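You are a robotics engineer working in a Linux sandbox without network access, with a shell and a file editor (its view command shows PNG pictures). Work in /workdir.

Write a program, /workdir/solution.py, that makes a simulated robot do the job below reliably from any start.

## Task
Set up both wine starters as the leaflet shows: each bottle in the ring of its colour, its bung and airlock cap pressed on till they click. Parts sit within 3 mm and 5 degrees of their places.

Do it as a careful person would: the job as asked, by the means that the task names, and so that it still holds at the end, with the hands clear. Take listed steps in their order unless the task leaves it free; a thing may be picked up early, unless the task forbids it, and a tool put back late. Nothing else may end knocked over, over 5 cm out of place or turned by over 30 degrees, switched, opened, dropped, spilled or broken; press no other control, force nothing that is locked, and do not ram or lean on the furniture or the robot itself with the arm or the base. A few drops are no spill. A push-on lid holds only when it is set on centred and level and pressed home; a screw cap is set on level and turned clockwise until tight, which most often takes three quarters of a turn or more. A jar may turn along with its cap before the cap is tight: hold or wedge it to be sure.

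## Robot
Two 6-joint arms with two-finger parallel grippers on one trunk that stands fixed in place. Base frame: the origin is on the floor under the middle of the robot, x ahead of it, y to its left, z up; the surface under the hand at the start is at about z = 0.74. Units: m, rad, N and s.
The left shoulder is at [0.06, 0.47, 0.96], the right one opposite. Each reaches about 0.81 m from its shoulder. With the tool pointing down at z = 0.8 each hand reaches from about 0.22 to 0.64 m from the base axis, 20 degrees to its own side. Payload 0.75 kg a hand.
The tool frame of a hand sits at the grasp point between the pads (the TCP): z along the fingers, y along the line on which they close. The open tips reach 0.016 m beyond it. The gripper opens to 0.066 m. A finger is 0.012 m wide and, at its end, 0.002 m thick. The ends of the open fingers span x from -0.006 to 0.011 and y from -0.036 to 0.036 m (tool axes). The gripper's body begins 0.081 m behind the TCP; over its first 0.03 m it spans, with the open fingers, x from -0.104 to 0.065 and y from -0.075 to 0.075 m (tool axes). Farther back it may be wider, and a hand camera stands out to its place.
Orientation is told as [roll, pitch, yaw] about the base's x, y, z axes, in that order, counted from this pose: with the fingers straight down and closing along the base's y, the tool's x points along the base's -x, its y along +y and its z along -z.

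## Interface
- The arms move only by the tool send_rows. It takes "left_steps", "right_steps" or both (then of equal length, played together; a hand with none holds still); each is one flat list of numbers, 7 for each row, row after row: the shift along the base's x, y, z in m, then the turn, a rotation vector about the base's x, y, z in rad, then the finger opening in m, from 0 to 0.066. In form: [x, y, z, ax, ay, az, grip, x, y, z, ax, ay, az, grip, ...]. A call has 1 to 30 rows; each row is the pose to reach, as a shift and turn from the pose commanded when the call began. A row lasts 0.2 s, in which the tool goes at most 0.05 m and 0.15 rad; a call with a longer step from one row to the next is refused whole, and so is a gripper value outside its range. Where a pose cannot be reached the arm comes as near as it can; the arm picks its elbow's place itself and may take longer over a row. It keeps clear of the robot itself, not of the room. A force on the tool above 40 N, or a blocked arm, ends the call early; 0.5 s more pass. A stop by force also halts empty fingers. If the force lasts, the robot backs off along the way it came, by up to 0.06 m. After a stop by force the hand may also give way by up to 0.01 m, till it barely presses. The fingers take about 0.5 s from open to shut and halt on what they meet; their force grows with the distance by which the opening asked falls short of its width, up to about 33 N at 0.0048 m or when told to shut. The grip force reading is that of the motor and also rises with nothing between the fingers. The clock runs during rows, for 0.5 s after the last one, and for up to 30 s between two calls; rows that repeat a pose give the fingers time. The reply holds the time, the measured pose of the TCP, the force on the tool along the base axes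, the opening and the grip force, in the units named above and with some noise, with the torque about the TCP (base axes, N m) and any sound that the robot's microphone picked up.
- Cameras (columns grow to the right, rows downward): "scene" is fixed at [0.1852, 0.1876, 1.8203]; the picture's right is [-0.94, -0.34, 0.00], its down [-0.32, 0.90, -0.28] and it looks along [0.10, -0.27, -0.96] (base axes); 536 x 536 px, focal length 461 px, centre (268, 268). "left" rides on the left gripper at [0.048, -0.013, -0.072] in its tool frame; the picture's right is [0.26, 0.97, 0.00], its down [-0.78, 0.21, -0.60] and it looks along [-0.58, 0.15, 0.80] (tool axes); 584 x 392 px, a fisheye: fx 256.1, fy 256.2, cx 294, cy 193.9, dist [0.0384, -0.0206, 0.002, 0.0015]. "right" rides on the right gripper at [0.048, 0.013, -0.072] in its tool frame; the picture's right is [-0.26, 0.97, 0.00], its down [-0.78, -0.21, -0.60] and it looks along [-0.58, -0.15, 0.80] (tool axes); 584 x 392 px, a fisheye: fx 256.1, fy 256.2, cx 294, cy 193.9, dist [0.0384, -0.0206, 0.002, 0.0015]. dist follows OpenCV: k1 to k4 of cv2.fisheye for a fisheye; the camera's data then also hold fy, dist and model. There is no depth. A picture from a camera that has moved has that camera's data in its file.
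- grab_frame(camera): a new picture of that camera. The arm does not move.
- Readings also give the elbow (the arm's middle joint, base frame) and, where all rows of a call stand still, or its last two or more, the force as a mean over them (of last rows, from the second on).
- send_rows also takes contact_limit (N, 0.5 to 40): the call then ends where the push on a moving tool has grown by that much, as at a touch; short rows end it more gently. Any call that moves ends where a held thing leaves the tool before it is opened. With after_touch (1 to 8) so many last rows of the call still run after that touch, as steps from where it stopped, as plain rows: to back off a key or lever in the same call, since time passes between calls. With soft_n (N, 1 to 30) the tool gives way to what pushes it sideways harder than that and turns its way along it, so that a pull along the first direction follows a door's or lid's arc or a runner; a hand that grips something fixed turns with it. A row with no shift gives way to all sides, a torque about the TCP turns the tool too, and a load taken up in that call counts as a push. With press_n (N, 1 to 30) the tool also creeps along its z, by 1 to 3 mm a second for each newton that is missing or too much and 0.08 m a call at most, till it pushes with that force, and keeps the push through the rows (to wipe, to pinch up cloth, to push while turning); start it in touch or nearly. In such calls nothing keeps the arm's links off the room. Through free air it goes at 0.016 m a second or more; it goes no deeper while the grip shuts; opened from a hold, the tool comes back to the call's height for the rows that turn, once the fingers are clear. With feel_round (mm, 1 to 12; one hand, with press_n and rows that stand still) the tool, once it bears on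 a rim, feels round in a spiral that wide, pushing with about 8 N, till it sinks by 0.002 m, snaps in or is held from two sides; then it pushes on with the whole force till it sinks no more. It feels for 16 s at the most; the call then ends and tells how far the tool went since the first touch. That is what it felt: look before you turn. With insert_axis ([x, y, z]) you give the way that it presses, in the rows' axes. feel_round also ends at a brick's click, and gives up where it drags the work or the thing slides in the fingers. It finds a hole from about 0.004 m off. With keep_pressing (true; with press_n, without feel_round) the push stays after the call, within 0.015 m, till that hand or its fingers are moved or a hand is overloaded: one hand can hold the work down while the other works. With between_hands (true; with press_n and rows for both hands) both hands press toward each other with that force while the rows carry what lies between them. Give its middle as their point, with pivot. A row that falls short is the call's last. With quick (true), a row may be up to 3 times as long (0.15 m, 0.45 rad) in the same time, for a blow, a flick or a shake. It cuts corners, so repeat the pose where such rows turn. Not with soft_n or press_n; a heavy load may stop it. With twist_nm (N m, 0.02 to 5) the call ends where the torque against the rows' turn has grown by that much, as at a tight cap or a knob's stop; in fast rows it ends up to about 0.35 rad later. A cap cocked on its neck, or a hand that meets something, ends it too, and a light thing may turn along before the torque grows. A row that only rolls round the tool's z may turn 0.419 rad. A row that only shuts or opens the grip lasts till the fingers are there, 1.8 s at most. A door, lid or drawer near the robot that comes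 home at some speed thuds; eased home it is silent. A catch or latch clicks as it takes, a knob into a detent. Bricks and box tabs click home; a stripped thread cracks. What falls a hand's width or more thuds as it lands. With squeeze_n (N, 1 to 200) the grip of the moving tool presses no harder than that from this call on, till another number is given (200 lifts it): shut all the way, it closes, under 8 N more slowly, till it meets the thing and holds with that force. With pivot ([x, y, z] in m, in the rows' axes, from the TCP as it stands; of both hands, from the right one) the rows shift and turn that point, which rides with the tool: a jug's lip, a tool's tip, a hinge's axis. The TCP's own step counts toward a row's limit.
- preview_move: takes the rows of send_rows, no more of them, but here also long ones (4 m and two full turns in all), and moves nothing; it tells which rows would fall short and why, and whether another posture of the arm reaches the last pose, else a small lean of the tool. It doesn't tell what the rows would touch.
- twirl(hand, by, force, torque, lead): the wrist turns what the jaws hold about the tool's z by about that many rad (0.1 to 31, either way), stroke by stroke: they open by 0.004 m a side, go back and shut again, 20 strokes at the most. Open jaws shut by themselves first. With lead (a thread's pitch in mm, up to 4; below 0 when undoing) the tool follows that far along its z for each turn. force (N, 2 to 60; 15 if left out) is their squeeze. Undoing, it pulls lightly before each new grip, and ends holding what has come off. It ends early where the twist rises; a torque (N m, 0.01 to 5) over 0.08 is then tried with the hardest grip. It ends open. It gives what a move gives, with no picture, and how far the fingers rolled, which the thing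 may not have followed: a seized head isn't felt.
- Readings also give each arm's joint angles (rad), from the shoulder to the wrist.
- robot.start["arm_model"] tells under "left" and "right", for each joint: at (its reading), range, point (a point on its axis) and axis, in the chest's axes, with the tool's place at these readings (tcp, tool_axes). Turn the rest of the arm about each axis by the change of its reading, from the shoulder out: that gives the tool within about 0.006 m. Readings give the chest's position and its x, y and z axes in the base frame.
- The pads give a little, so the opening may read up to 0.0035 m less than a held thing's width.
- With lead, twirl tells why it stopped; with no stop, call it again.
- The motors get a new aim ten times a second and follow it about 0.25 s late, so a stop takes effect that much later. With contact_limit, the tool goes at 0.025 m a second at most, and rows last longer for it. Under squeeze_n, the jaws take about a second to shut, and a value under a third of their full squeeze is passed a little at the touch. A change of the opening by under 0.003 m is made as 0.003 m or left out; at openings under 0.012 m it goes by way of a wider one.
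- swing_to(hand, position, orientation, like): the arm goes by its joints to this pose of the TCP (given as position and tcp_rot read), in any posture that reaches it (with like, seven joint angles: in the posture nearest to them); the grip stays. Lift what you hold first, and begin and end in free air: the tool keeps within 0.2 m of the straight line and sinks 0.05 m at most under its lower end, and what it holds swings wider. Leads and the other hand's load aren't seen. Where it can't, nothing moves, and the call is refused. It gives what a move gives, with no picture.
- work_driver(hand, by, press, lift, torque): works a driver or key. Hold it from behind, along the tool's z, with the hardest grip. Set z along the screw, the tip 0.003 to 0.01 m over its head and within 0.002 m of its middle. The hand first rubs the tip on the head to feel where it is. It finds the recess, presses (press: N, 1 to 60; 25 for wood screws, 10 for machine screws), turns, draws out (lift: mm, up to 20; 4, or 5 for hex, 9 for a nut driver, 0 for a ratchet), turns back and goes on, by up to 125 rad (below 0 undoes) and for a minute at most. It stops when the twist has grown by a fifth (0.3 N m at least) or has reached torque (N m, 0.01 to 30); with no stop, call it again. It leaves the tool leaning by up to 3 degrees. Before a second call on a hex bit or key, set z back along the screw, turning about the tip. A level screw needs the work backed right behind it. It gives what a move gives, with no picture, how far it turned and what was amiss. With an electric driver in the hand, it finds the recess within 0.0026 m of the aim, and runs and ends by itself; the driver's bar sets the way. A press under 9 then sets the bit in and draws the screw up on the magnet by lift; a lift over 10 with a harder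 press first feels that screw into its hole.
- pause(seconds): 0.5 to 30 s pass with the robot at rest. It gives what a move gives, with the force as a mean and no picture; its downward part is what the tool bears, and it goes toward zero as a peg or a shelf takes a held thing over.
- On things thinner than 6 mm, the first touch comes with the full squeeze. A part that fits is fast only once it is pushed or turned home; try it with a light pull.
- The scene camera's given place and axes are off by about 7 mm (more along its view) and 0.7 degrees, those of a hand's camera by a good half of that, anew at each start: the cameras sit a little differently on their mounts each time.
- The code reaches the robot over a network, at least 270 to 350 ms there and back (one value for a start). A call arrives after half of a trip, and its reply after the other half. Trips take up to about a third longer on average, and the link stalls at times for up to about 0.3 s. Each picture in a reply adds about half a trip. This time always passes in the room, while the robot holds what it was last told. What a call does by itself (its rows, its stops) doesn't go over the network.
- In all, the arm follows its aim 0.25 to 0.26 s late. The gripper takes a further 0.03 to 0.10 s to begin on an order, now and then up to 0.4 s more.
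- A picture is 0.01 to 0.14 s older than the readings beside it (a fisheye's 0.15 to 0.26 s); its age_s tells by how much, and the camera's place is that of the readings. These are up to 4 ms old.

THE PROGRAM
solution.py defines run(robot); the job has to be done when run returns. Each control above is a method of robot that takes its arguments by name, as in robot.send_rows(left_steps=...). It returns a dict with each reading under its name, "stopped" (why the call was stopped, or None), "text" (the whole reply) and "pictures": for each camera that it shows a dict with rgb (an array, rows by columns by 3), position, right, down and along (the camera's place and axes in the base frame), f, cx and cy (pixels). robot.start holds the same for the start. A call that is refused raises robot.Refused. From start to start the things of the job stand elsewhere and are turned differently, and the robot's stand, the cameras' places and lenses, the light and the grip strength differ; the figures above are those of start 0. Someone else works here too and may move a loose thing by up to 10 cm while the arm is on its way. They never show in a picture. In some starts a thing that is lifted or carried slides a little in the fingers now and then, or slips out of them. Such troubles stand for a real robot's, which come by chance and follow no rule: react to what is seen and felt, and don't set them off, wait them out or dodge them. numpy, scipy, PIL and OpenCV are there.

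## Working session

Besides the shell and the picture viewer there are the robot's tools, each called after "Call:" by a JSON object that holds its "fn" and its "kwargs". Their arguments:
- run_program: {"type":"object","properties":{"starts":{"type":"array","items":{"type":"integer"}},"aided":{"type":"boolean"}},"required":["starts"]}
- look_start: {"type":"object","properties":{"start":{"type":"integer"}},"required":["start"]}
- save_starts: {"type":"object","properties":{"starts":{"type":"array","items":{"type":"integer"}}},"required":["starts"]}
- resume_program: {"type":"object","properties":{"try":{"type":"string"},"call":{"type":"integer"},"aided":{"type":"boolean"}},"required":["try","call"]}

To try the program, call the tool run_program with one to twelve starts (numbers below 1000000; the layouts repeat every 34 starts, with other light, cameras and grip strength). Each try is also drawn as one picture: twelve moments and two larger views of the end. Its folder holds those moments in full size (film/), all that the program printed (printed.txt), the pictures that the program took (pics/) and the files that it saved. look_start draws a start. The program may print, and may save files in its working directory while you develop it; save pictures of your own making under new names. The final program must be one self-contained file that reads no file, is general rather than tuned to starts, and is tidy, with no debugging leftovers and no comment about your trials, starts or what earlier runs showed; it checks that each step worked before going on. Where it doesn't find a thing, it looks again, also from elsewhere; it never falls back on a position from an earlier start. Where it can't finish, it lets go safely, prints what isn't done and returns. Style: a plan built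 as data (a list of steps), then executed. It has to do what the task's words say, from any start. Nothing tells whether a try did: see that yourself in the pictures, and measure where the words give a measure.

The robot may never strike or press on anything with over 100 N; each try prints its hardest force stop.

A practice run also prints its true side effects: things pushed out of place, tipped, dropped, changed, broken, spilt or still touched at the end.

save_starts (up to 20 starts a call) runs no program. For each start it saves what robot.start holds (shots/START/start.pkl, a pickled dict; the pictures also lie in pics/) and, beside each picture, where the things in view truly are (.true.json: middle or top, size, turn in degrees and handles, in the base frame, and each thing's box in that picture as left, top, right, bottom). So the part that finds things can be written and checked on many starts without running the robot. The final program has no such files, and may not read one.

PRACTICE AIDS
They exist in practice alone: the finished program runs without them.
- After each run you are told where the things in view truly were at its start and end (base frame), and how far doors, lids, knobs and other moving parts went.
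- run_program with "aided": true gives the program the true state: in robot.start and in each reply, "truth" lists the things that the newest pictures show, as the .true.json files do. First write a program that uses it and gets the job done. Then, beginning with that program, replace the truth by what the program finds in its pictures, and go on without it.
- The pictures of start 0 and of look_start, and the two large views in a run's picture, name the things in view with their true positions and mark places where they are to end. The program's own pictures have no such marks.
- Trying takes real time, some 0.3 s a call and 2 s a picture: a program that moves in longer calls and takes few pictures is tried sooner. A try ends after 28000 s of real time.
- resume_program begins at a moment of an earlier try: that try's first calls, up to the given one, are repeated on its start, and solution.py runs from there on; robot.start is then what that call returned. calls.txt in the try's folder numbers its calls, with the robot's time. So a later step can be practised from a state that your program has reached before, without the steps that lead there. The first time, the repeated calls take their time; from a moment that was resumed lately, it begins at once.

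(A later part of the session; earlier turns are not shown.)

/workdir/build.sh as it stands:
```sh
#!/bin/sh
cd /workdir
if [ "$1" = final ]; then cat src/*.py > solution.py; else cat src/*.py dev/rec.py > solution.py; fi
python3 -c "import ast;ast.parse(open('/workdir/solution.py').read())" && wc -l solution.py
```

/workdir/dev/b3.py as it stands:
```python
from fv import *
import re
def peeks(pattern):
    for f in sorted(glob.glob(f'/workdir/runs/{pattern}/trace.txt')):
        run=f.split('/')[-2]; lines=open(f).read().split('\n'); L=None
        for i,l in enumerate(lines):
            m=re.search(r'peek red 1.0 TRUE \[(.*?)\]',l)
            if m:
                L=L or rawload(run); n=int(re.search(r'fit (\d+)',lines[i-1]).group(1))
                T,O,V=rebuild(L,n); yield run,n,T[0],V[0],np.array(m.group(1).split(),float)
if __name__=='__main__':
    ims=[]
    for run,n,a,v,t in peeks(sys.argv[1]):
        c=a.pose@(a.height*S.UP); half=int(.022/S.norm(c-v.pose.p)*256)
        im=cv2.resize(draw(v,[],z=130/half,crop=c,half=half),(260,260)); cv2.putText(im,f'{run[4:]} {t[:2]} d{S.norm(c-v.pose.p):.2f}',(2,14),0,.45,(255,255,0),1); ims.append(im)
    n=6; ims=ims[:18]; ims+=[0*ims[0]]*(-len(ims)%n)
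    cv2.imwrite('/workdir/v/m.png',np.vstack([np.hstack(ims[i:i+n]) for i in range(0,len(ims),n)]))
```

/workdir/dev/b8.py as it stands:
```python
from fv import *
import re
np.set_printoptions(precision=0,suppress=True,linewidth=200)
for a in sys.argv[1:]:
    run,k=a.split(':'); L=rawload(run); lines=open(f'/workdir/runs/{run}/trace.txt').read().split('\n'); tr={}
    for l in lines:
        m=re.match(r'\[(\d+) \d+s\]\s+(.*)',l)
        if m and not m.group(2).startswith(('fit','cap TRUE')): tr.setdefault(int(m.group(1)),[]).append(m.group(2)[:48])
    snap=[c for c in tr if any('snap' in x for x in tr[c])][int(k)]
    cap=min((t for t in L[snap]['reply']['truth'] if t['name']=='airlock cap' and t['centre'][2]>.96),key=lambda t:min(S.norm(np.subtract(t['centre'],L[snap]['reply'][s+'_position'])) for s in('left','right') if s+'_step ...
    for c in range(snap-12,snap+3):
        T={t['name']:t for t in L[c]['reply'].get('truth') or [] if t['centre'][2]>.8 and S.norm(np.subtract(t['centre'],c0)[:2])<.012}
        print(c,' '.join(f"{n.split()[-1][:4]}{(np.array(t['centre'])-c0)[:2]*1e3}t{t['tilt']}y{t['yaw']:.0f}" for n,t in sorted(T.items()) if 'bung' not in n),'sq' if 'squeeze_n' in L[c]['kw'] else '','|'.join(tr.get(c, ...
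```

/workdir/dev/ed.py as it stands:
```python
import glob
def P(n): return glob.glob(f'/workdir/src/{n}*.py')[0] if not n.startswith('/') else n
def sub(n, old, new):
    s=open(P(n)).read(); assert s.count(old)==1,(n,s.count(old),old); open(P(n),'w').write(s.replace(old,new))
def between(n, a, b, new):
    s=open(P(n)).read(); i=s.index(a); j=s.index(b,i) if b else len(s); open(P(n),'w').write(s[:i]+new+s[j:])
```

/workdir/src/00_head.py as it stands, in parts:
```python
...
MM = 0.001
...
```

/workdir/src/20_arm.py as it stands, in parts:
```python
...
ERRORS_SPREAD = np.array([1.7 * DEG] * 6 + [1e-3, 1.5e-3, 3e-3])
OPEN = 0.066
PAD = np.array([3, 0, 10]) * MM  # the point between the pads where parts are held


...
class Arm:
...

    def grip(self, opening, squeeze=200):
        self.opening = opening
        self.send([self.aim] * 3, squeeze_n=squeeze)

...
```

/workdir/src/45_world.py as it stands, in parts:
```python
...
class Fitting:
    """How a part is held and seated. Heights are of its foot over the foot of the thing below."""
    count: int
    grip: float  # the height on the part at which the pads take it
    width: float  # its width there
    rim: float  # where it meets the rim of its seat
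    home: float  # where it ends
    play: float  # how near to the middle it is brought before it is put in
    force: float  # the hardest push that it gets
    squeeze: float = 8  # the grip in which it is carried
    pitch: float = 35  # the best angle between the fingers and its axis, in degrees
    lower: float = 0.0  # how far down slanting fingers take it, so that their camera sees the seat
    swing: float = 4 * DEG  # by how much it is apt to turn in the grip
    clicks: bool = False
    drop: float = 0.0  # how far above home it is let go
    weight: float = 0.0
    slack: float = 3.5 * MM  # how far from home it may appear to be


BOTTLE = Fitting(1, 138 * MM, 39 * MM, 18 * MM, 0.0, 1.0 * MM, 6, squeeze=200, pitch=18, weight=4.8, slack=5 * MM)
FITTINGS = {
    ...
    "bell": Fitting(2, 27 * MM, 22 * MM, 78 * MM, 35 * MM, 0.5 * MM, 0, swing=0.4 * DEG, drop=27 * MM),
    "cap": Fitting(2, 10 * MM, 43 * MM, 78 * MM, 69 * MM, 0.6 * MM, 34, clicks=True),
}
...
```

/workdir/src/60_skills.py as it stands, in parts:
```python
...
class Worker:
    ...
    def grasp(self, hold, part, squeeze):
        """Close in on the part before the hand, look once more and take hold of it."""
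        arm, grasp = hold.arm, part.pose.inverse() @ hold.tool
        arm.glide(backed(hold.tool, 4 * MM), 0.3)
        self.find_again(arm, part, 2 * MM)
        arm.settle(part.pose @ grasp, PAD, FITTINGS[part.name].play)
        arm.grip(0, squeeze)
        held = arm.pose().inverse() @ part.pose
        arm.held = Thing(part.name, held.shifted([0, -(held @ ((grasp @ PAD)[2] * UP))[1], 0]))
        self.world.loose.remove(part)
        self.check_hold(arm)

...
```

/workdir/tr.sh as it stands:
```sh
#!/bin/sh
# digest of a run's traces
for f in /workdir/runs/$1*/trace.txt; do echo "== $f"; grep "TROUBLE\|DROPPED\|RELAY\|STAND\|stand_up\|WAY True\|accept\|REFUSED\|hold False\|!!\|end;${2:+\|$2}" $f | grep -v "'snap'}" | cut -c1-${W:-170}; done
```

```bash
cd /workdir/dev; cat > e4.py <<'EOF'
from ed import *
sub('60','''        arm.grip(0, squeeze)
        held =''','''        for force in sorted({LIGHT_GRIP, squeeze}):
            arm.grip(0, force)
        held =''')
sub('45','    squeeze: float = 8  # the grip in which it is carried','    squeeze: float = LIGHT_GRIP  # the grip in which it is carried')
sub('45','6, squeeze=200, pitch=18','6, squeeze=FULL_GRIP, pitch=18')
sub('45','0.6 * MM, 34, clicks=True)','0.6 * MM, 34, squeeze=FULL_GRIP, clicks=True)')
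sub('20','OPEN = 0.066\n','OPEN = 0.066\nLIGHT_GRIP, FULL_GRIP = 8, 200\n')
sub('20','def grip(self, opening, squeeze=200):','def grip(self, opening, squeeze=FULL_GRIP):')
EOF
python3 e4.py; cd ..; ./build.sh
```

```text
2123 solution.py
```

Call:
{"fn": "run_program", "kwargs": {"starts": [26,18,37,38,41,47], "aided": true}}

```text
start 26: the program ran to its end; ended at 1185 s after 639 calls; force stops 0; side effects: none; picture: runs/032_start26/film.png
truly, at the start (base frame, m): bottle board middle [0.425, -0.055, 0.756], turned -91.0 degrees; plum starter bottle middle [0.534, 0.203, 0.819], turned 158.0 degrees; airlock middle [0.371, -0.371, 0.779], turned -146.0 degrees; airlock bell middle [0.341, 0.113, 0.755], turned -10.0 degrees; apple starter bottle middle [0.439, 0.196, 0.819], turned -179.0 degrees; airlock middle [0.589, -0.028, 0.779], turned -40.0 degrees; airlock bell middle [0.257, -0.238, 0.755], turned -28.0 degrees; bored bung middle [0.239, 0.091, 0.754], turned 140.0 degrees; airlock cap middle [0.537, -0.143, 0.746], turned -78.0 degrees; bored bung middle [0.236, 0.326, 0.754], turned -91.0 degrees; airlock cap middle [0.593, -0.328, 0.746], turned 131.0 degrees; drilled block middle [0.485, -0.275, 0.754], turned -90.0 degrees
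truly, at the end (base frame, m): bottle board middle [0.426, -0.055, 0.756], turned -91.0 degrees; plum starter bottle middle [0.432, 0.015, 0.833], turned 138.0 degrees; airlock middle [0.43, -0.124, 0.94], turned 136.0 degrees; airlock bell middle [0.433, 0.014, 0.951], turned 28.0 degrees; apple starter bottle middle [0.43, -0.125, 0.833], turned 71.0 degrees; airlock middle [0.432, 0.015, 0.94], turned -40.0 degrees; airlock bell middle [0.431, -0.123, 0.951], turned -130.0 degrees; bored bung middle [0.43, -0.125, 0.911], turned 39.0 degrees; airlock cap middle [0.432, 0.014, 0.977], turned -139.0 degrees; bored bung middle [0.432, 0.015, 0.911], turned 10.0 degrees; airlock cap middle [0.431, -0.124, 0.976], turned -158.0 degrees
Both wine starters are set up.

start 18: the program ran to its end; ended at 1199 s after 631 calls; force stops 0; side effects: none; picture: runs/032_start18/film.png
truly, at the start (base frame, m): bottle board middle [0.425, 0.027, 0.756], turned -102.0 degrees; plum starter bottle middle [0.527, 0.444, 0.819], turned 75.0 degrees; airlock middle [0.407, -0.363, 0.779], turned -51.0 degrees; airlock bell middle [0.548, -0.146, 0.755], turned 40.0 degrees; apple starter bottle middle [0.482, 0.244, 0.819], turned 130.0 degrees; airlock middle [0.251, -0.414, 0.779], turned -83.0 degrees; airlock bell middle [0.262, -0.127, 0.755], turned -141.0 degrees; bored bung middle [0.32, 0.258, 0.754], turned 72.0 degrees; airlock cap middle [0.56, -0.212, 0.746], turned -119.0 degrees; bored bung middle [0.248, -0.018, 0.754], turned 74.0 degrees; airlock cap middle [0.337, -0.178, 0.746], turned 68.0 degrees; drilled block middle [0.485, -0.275, 0.754], turned -90.0 degrees; starters leaflet middle [0.726, -0.071, 0.873], turned -88.0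 degrees
truly, at the end (base frame, m): bottle board middle [0.426, 0.026, 0.756], turned -103.0 degrees; plum starter bottle middle [0.445, 0.093, 0.833], turned 35.0 degrees; airlock middle [0.445, 0.093, 0.94], turned 107.0 degrees; airlock bell middle [0.415, -0.043, 0.951], turned 27.0 degrees; apple starter bottle middle [0.414, -0.044, 0.833], turned 100.0 degrees; airlock middle [0.413, -0.044, 0.94], turned -163.0 degrees; airlock bell middle [0.445, 0.09, 0.951], turned -81.0 degrees; bored bung middle [0.445, 0.093, 0.911], turned -50.0 degrees; airlock cap middle [0.413, -0.044, 0.976], turned -78.0 degrees; bored bung middle [0.414, -0.044, 0.911], turned 145.0 degrees; airlock cap middle [0.445, 0.092, 0.976], turned 179.0 degrees
Both wine starters are set up.

start 37: the program ran to its end; ended at 1454 s after 783 calls; force stops 0; side effects: none; picture: runs/032_start37/film.png
truly, at the start (base frame, m): bottle board middle [0.566, -0.005, 0.756], turned 88.0 degrees; plum starter bottle middle [0.696, 0.212, 0.819], turned 163.0 degrees; airlock middle [0.343, -0.149, 0.779], turned -41.0 degrees; airlock bell middle [0.663, -0.309, 0.755], turned 75.0 degrees; apple starter bottle middle [0.561, 0.22, 0.819], turned 157.0 degrees; airlock middle [0.362, -0.38, 0.779], turned 124.0 degrees; airlock bell middle [0.459, -0.313, 0.755], turned -145.0 degrees; bored bung middle [0.441, 0.269, 0.754], turned -127.0 degrees; airlock cap middle [0.458, -0.38, 0.746], turned -146.0 degrees; bored bung middle [0.368, 0.081, 0.754], turned 21.0 degrees; airlock cap middle [0.355, -0.027, 0.746], turned -166.0 degrees; drilled block middle [0.585, -0.275, 0.754], turned -90.0 degrees
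truly, at the end (base frame, m): bottle board middle [0.566, -0.006, 0.756], turned 88.0 degrees; plum starter bottle middle [0.56, -0.076, 0.833], turned -168.0 degrees; airlock middle [0.564, 0.065, 0.94], turned -14.0 degrees; airlock bell middle [0.564, 0.064, 0.951], turned -145.0 degrees; apple starter bottle middle [0.564, 0.065, 0.833], turned 148.0 degrees; airlock middle [0.56, -0.075, 0.941], turned 26.0 degrees; airlock bell middle [0.562, -0.074, 0.952], turned -14.0 degrees; bored bung middle [0.564, 0.065, 0.911], turned -6.0 degrees; airlock cap middle [0.561, -0.075, 0.977], turned 4.0 degrees; bored bung middle [0.56, -0.076, 0.911], turned 32.0 degrees; airlock cap middle [0.564, 0.065, 0.976], turned -96.0 degrees
Trouble with the bung at the purple ring: the bung has not clicked
Both wine starters are set up.

start 38: the program ran to its end; ended at 1199 s after 643 calls; force stops 0; side effects: none; picture: runs/032_start38/film.png
truly, at the start (base frame, m): bottle board middle [0.485, 0.014, 0.756], turned -88.0 degrees; plum starter bottle middle [0.495, 0.411, 0.819], turned -136.0 degrees; airlock middle [0.466, -0.269, 0.779], turned -82.0 degrees; airlock bell middle [0.567, -0.172, 0.755], turned 48.0 degrees; apple starter bottle middle [0.468, 0.255, 0.819], turned 155.0 degrees; airlock middle [0.451, -0.199, 0.779], turned 4.0 degrees; airlock bell middle [0.329, -0.089, 0.755], turned 82.0 degrees; bored bung middle [0.355, 0.168, 0.754], turned 50.0 degrees; airlock cap middle [0.641, -0.13, 0.746], turned -105.0 degrees; bored bung middle [0.34, 0.003, 0.754], turned 128.0 degrees; airlock cap middle [0.378, -0.254, 0.746], turned -130.0 degrees; drilled block middle [0.535, -0.275, 0.754], turned -90.0 degrees
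truly, at the end (base frame, m): bottle board middle [0.485, 0.014, 0.756], turned -88.0 degrees; plum starter bottle middle [0.486, 0.082, 0.833], turned -176.0 degrees; airlock middle [0.492, -0.057, 0.94], turned -33.0 degrees; airlock bell middle [0.494, -0.054, 0.951], turned 17.0 degrees; apple starter bottle middle [0.492, -0.057, 0.833], turned -123.0 degrees; airlock middle [0.487, 0.083, 0.94], turned 74.0 degrees; airlock bell middle [0.487, 0.082, 0.951], turned 81.0 degrees; bored bung middle [0.486, 0.082, 0.91], turned -73.0 degrees; airlock cap middle [0.493, -0.056, 0.977], turned -95.0 degrees; bored bung middle [0.492, -0.057, 0.911], turned 71.0 degrees; airlock cap middle [0.487, 0.083, 0.976], turned 151.0 degrees
Both wine starters are set up.

start 41: the program ran to its end; ended at 1612 s after 897 calls; force stops 0; side effects: none; picture: runs/032_start41/film.png
truly, at the start (base frame, m): bottle board middle [0.531, -0.026, 0.756], turned -112.0 degrees; plum starter bottle middle [0.335, 0.342, 0.819], turned -111.0 degrees; airlock middle [0.369, -0.014, 0.779], turned -31.0 degrees; airlock bell middle [0.402, -0.445, 0.755], turned -172.0 degrees; apple starter bottle middle [0.302, 0.066, 0.819], turned -174.0 degrees; airlock middle [0.58, -0.243, 0.779], turned -25.0 degrees; airlock bell middle [0.403, -0.232, 0.755], turned -180.0 degrees; bored bung middle [0.42, 0.196, 0.754], turned -94.0 degrees; airlock cap middle [0.352, -0.094, 0.746], turned -119.0 degrees; bored bung middle [0.632, 0.278, 0.754], turned -134.0 degrees; airlock cap middle [0.226, -0.119, 0.746], turned -163.0 degrees; drilled block middle [0.485, -0.275, 0.754], turned -90.0 degrees; starters leaflet middle [0.753, -0.045, 0.873], turned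 -88.0 degrees
truly, at the end (base frame, m): bottle board middle [0.531, -0.027, 0.756], turned -112.0 degrees; plum starter bottle middle [0.561, 0.036, 0.833], turned 170.0 degrees; airlock middle [0.562, 0.036, 0.94], turned -52.0 degrees; airlock bell middle [0.51, -0.094, 0.951], turned 108.0 degrees; apple starter bottle middle [0.509, -0.094, 0.833], turned 156.0 degrees; airlock middle [0.509, -0.094, 0.94], turned 15.0 degrees; airlock bell middle [0.564, 0.035, 0.951], turned -40.0 degrees; bored bung middle [0.509, -0.094, 0.911], turned -4.0 degrees; airlock cap middle [0.562, 0.036, 0.976], turned -58.0 degrees; bored bung middle [0.561, 0.036, 0.911], turned -102.0 degrees; airlock cap middle [0.509, -0.094, 0.976], turned 56.0 degrees
Trouble with the bung at the purple ring: the bung is not where it was
Trouble with the bell at the purple ring: the bell and the airlock do not show as they should
Both wine starters are set up.

start 47: the program ran to its end; ended at 1343 s after 701 calls; force stops 0; side effects: none; picture: runs/032_start47/film.png
truly, at the start (base frame, m): bottle board middle [0.436, -0.045, 0.756], turned -84.0 degrees; plum starter bottle middle [0.586, 0.143, 0.819], turned -51.0 degrees; airlock middle [0.561, 0.003, 0.779], turned -80.0 degrees; airlock bell middle [0.576, -0.203, 0.755], turned -55.0 degrees; apple starter bottle middle [0.525, 0.29, 0.819], turned 96.0 degrees; airlock middle [0.46, -0.428, 0.779], turned -5.0 degrees; airlock bell middle [0.262, -0.158, 0.755], turned 158.0 degrees; bored bung middle [0.317, -0.051, 0.754], turned 113.0 degrees; airlock cap middle [0.606, -0.108, 0.746], turned 149.0 degrees; bored bung middle [0.412, 0.209, 0.754], turned 81.0 degrees; airlock cap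 middle [0.304, -0.276, 0.746], turned -98.0 degrees; drilled block middle [0.535, -0.325, 0.754], turned -90.0 degrees
truly, at the end (base frame, m): bottle board middle [0.436, -0.045, 0.756], turned -84.0 degrees; plum starter bottle middle [0.431, 0.024, 0.833], turned -70.0 degrees; airlock middle [0.431, 0.024, 0.94], turned -71.0 degrees; airlock bell middle [0.448, -0.114, 0.951], turned -75.0 degrees; apple starter bottle middle [0.447, -0.115, 0.833], turned 157.0 degrees; airlock middle [0.447, -0.115, 0.94], turned -87.0 degrees; bored bung middle [0.447, -0.115, 0.91], turned -158.0 degrees; airlock cap middle [0.447, -0.115, 0.976], turned -111.0 degrees; bored bung middle [0.431, 0.024, 0.91], turned -168.0 degrees; airlock cap middle [0.431, 0.024, 0.976], turned 152.0 degrees
Trouble with the cap at the purple ring: the cap is not where it was
Both wine starters are set up.
```

```bash
cd /workdir/dev; python3 b5.py '032*' | tail -19; python3 b7.py '032*'; cd ..; ./tr.sh 032 | grep -v accept
```

```text
032 18 l [31.1 -0.3  0.3  0.4 -0.6  1.4 -0.2  1.4 -0.2  0.9 -0.4  2.   1.   5. ]
032 18 r [32.7  0.2 -0.1  0.1  0.2  0.6  0.8  1.4  0.1  1.4  0.3  1.   1.   6. ]
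032 26 l [33.   0.  -0.3 -0.5  0.   1.4  0.2  1.4  0.2  1.   0.3  1.   1.   5. ]
032 26 r [32.6  0.2 -0.4 -0.1 -0.1  2.1 -0.8  2.8 -0.1  1.5 -0.3  2.   1.   6. ]
032 37 r [44.5  0.2 -0.4 -0.4  0.3  0.6 -0.8  1.4 -0.2  1.9 -0.7  2.   1.   9. ]
032 37 l [44.3 -0.5 -0.2 -0.4 -0.6  0.5 -0.9  0.5 -0.9 -0.1 -0.6  1.   0.   7. ]
032 38 r [32.6 -0.   0.4  0.2  1.   2.2  0.5  1.4 -0.1  1.7 -0.3  2.   1.   8. ]
032 41 l [43.   0.4 -0.5 -0.1 -0.6  1.4 -0.4  1.4 -0.4  1.4  0.5  2.   1.   8. ]
032 47 r [37.2  0.1  0.3 -0.5  0.6 -0.4  1.4 -0.9  0.5  0.5  0.3  1.   1.   5. ]
032 47 r [36.2  0.3 -0.5 -1.   0.3  0.  -0.   0.8 -0.6  0.8 -0.   1.   1.   8. ]
pitch est(2) measerr(2) pre(2) post(2) peek(2) tilts steps
[36.74  0.05 -0.14 -0.22  0.06  0.98 -0.01  1.16 -0.16  1.09 -0.09  1.5   0.9   6.7 ]
[5.02 0.26 0.32 0.4  0.5  0.81 0.7  0.89 0.37 0.58 0.4  0.5  0.3  1.42]
pre-est [0.93 0.12] [0.86 0.58]
post-pre [ 0.18 -0.15] [0.53 0.51]
peek-est [1.04 0.05] [0.49 0.53]
peek-pre [ 0.11 -0.07] [0.7  0.57]
032 18 [ 1. -1.] [ 0. -3.] d2.2  82(1,1) 80(0,1) 77(1,1) 74(1,1) 71(0,1) *71(1,1) 71(0,1) 71(0,1) 70(0,1) 69(1,1)
032 18 [1. 1.] [1. 1.] d0.0  81(0,1) 78(1,0) 76(1,1) 71(0,0) 71(1,0) 71(0,0) 71(0,0) 71(0,0) 71(1,1) 70(1,1) 69(0,1)
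032 26 [ 1. -1.] [ 1. -1.] d0.0  82(1,2) 76(2,2) 72(1,2) 70(1,2) 70(0,2) 70(0,2) 70(2,2) 70(1,2) 70(1,2)
032 26 [2. 2.] [1. 1.] d1.4  82(2,1) 78(2,1) *77(1,1) *74(1,3) 71(1,3) 71(1,3) 71(1,2) 71(1,2) 71(1,1) 70(1,1) 70(1,1) 69(1,1)
032 37 [1. 1.] [2. 1.] d1.0  81(1,1) 80(1,1) 76(1,2) 75(1,2) 71(1,2) 70(1,1) *70(1,1) *70(1,1) 70(1,1) 69(1,1)
032 37 [ 0. -1.] [ 1. -1.] d1.0  81(1,0) 78(1,1) 74(1,1) 71(1,1) 70(1,1) 70(1,1) 70(1,0) 70(1,0) 69(0,1)
032 38 [ 0. -1.] [ 0. -1.] d0.0  81(1,1) 80(0,1) 79(1,1) 77(1,1) *77(1,1) 77(1,1) *73(0,4) 71(1,3) 70(1,2) 70(1,2) 70(1,2) 70(0,1) 69(1,1)
032 38 [1. 1.] [2. 3.] d2.2  76(1,1) *70(0,1) 70(1,1) 71(1,1) 71(1,1) 71(0,1) 69(1,1)
032 41 [ 1. -1.] [ 2. -1.] d1.0  82(2,1) 80(2,1) 80(2,1) 78(1,1) 77(2,1) 74(1,3) 71(1,3) 70(2,3) 71(1,2) 71(1,2) 70(1,2) 69(0,1)
032 41 [1. 0.] [1. 0.] d0.0  81(1,1) 77(1,1) *76(1,3) 75(2,7) 72(1,8) 71(1,2) 70(1,1) 70(0,1) 70(0,0) 70(0,1) *69(1,1) 69(0,0)
032 47 [ 0. -1.] [0. 0.] d1.0  82(1,2) 79(1,1) 73(1,1) 71(1,1) 71(0,1) 71(0,1) 71(0,1) *70(1,1) *70(1,1) *70(2,1) *70(0,1) 69(1,1)
032 47 [0. 1.] [1. 1.] d1.0  82(2,1) 78(2,2) 75(1,2) 71(0,2) 71(0,2) 71(0,2) 70(0,1) 70(0,1) 70(0,1) 70(1,1) 69(0,0)
== /workdir/runs/032_start18/trace.txt
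[631 1199s] end; cpu 52
== /workdir/runs/032_start26/trace.txt
[639 1185s] end; cpu 37
== /workdir/runs/032_start37/trace.txt
[233 418s] TROUBLE in conclude : the bung has not clicked
[565 1038s]   move cost 0.7 RELAY to [350.  70. 740.] z1.0
[783 1453s] end; cpu 46
== /workdir/runs/032_start38/trace.txt
[643 1199s] end; cpu 47
== /workdir/runs/032_start41/trace.txt
[169 315s] TROUBLE in find_again : the bung is not where it was
[507 913s] TROUBLE in measure : the bell and the airlock do not show as they should
[534 948s] TROUBLE in measure : the bell and the airlock do not show as they should
[559 983s] TROUBLE in measure : the bell and the airlock do not show as they should
[897 1612s] end; cpu 50
== /workdir/runs/032_start47/trace.txt
[526 984s] TROUBLE in find_again : the cap is not where it was
[701 1343s] end; cpu 48
```

```bash
cd /workdir/dev; python3 b8.py 032_start18:2 032_start38:3 | cut -c1-175; sed -n "$(grep -n TROUBLE ../runs/032_start41/trace.txt | sed -n 2p | cut -d: -f1 | awk '{print $1-26","$1+3}')p" ../runs/032_start41/trace.txt | cut -c1-150 | grep -v " step "
```

```text
== 032_start18:2
554 airl[1. 1.]t1y106 bell[2. 0.]t1y-80 cap[2. 0.]t1y179 bott[1. 1.]t0y35  
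555 airl[1. 1.]t1y106 bell[2. 0.]t1y-80 cap[2. 0.]t1y179 bott[1. 1.]t0y35  measure [ 0.4  0.3 82.5] ang1.0 pad-on-part h9.3
556 airl[1. 1.]t1y106 bell[2. 0.]t1y-80 cap[2. 0.]t1y179 bott[1. 1.]t0y35  step [ 0.4 -0.  81.5] ang0.9 load 0 fz 4 gap 41.
557 airl[1. 1.]t1y106 bell[2. 0.]t1y-80 cap[1. 1.]t1y179 bott[1. 1.]t0y35  step [ 0.1  0.5 79.5] ang0.8 load 0 fz 4 gap 41.
558 airl[1. 1.]t1y106 bell[2. 0.]t1y-80 cap[0. 0.]t1y179 bott[1. 1.]t0y35  step [-0.6  0.1 76. ] ang1.2 load 0 fz 3 gap 41.
559 airl[1. 1.]t1y106 bell[2. 0.]t1y-80 cap[2. 0.]t1y179 bott[1. 1.]t0y35  step [ 0.7 -0.2 73.1] ang1.3 load 0 fz 4 gap 41.|finish
560 airl[1. 1.]t1y106 bell[ 2. -1.]t1y-80 cap[2. 0.]t1y179 bott[1. 1.]t0y35 sq press
561 airl[1. 1.]t1y106 bell[2. 0.]t1y-80 cap[1. 1.]t1y179 bott[1. 1.]t0y35  step [ 0.2  0.7 70.4] ang1.3 load 0 fz 6 gap 41.
562 airl[1. 1.]t1y107 bell[ 2. -2.]t1y-81 cap[2. 1.]t1y179 bott[1. 1.]t0y35  step [ 0.7  0.1 70.2] ang1.4 load 0 fz -1 gap 41
563 airl[1. 1.]t1y107 bell[ 2. -2.]t1y-81 cap[1. 1.]t1y179 bott[1. 1.]t0y35  step [-0.3  0.5 70.1] ang1.2 load -3 fz 6 gap 41
564 airl[1. 1.]t1y107 bell[ 2. -2.]t1y-81 cap[1. 1.]t1y179 bott[1. 1.]t0y35  step [-0.5  0.4 69.9] ang1.2 load -6 fz 6 gap 41
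565 airl[1. 1.]t1y107 bell[ 2. -2.]t1y-81 cap[1. 1.]t1y179 bott[1. 1.]t0y35  step [-0.4  0.6 69.8] ang0.9 load -9 fz 13 gap 4
566 airl[1. 1.]t1y107 bell[ 1. -2.]t1y-81 cap[0. 0.]t1y179 bott[1. 1.]t0y35  !! {'heard': 'snap'}|step [-0.6 -0.3 68.9] ang1.1 load -12 f
567 airl[1. 1.]t1y107 bell[ 1. -2.]t1y-81 cap[1. 0.]t1y179 bott[1. 1.]t0y35  
568 airl[1. 1.]t1y107 bell[ 1. -2.]t1y-81 cap[1. 0.]t1y179 bott[1. 1.]t0y35 sq 
== 032_start38:3
623 airl[1. 0.]t1y-33 bell[2. 1.]t1y18 cap[1. 1.]t0y-95 bott[ 0. -1.]t0y-123  step [-0.1  0.7 83.7] ang0.4 load 0 fz 4 gap 41.
624 airl[1. 0.]t1y-33 bell[2. 1.]t1y18 cap[1. 1.]t1y-95 bott[ 0. -1.]t0y-123  step [-0.1 -0.2 82.2] ang0.4 load 0 fz 3 gap 41.|before  [-0
625 airl[1. 0.]t1y-33 bell[2. 1.]t1y18 cap[1. 1.]t1y-95 bott[ 0. -1.]t0y-123  
626 airl[1. 0.]t1y-33 bell[2. 1.]t1y18 cap[1. 1.]t1y-95 bott[ 0. -1.]t0y-123  
627 airl[1. 0.]t1y-33 bell[2. 1.]t1y18 cap[1. 1.]t1y-95 bott[ 0. -1.]t0y-123  measure [ 0.1  0.  81. ] ang0.8 pad-on-part h13.
628 airl[1. 0.]t1y-33 bell[2. 1.]t1y18 cap[0. 1.]t1y-95 bott[ 0. -1.]t0y-123  step [-0.3  0.9 74.8] ang1.2 load 0 fz 4 gap 41.|finish
629 airl[1. 0.]t1y-33 bell[2. 1.]t1y18 cap[0. 1.]t1y-95 bott[ 0. -1.]t0y-123 sq press
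630 airl[1. 0.]t1y-33 bell[2. 2.]t3y18 cap[1. 0.]t1y-95 bott[ 0. -1.]t0y-123  step [ 0.4  0.1 69.9] ang1.3 load 0 fz 5 gap 41.
631 airl[0. 0.]t1y-33 bell[2. 2.]t1y17 cap[1. 0.]t1y-95 bott[ 0. -1.]t0y-123  step [-0.4 -0.4 69.8] ang1.6 load 0 fz -2 gap 41
632 airl[1. 0.]t1y-33 bell[2. 2.]t1y17 cap[1. 1.]t1y-95 bott[ 0. -1.]t0y-123  step [ 0.4  0.6 69.5] ang1.1 load -3 fz 7 gap 41
633 airl[1. 0.]t1y-33 bell[2. 2.]t1y17 cap[1. 1.]t1y-95 bott[ 0. -1.]t0y-123  step [ 0.1  0.3 69.5] ang1.2 load -6 fz 7 gap 41
634 airl[0. 0.]t1y-33 bell[2. 2.]t1y17 cap[0. 0.]t1y-95 bott[ 0. -1.]t0y-123  step [-1.   0.1 69.4] ang1.3 load -9 fz 6 gap 41
635 airl[ 0. -1.]t1y-33 bell[2. 2.]t1y17 cap[0. 0.]t1y-95 bott[ 0. -1.]t0y-123  !! {'heard': 'snap'}|step [-0.2 -0.2 68.3] ang1.2 load -12 f
636 airl[ 0. -1.]t1y-33 bell[2. 2.]t1y17 cap[0. 0.]t1y-95 bott[ 0. -1.]t0y-123  
637 airl[ 0. -1.]t1y-33 bell[2. 2.]t1y17 cap[1. 0.]t1y-95 bott[ 0. -1.]t0y-123 sq 
[483 884s]   enter
[483 884s]   before  [ -0.5   0.9 105.9] ang0.5
[486 886s]     fit 71 bell:1.3/1.2 plum bottle:0.0/0.4 bung:0.0/0.8 airlock:1.6/1.6
[486 886s]   measure [  0.5   1.8 104.9] ang0.2 pad-on-part h29.2 r4.5 tilt2.1 gap21.6 seat tilt1.9 offset [ 1.9  1.3 -7.8]
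[486 886s]      bell TRUE [ 2.  1. 81.] err [ 0.9 -0.2 -0.6]
[487 890s]   before  [ 1.7  0.2 87. ] ang0.3
[490 891s]     fit 72 bell:1.3/1.2 plum bottle:0.0/0.8 bung:0.0/0.9 airlock:1.5/1.4
[490 891s]   measure [ 1.4  0.9 86.3] ang0.4 pad-on-part h29.2 r4.2 tilt1.8 gap21.6 seat tilt1.9 offset [ 0.8 -0.1 -2.4]
[490 891s]      bell TRUE [ 2.  0. 63.] err [ 1.2  0.  -1.2]
[494 897s]   before  [ 0.1 -0.4 80.2] ang0.7
[497 899s]     fit 73 bell:1.4/1.2 plum bottle:0.0/0.9 bung:0.0/0.5 airlock:1.3/1.3
[497 899s]   measure [ 0.4 -0.4 80.7] ang1.5 pad-on-part h29.3 r4.8 tilt2.4 gap21.6 seat tilt1.7 offset [ 1.1 -0.2 -2.5]
[497 899s]      bell TRUE [ 1. -1. 58.] err [ 0.7 -0.5 -1.8]
[503 909s]   finish
[504 912s]   before  [ 2.1 -0.2 61.8] ang0.4
[507 913s]     fit 74 bell:1.3/0.3 plum bottle:0.0/0.8 bung:0.4/0.7 airlock:1.1/1.2
[507 913s] TROUBLE in measure : the bell and the airlock do not show as they should
[507 913s]   retreat
[508 917s]   seat
[508 917s]   watch
```

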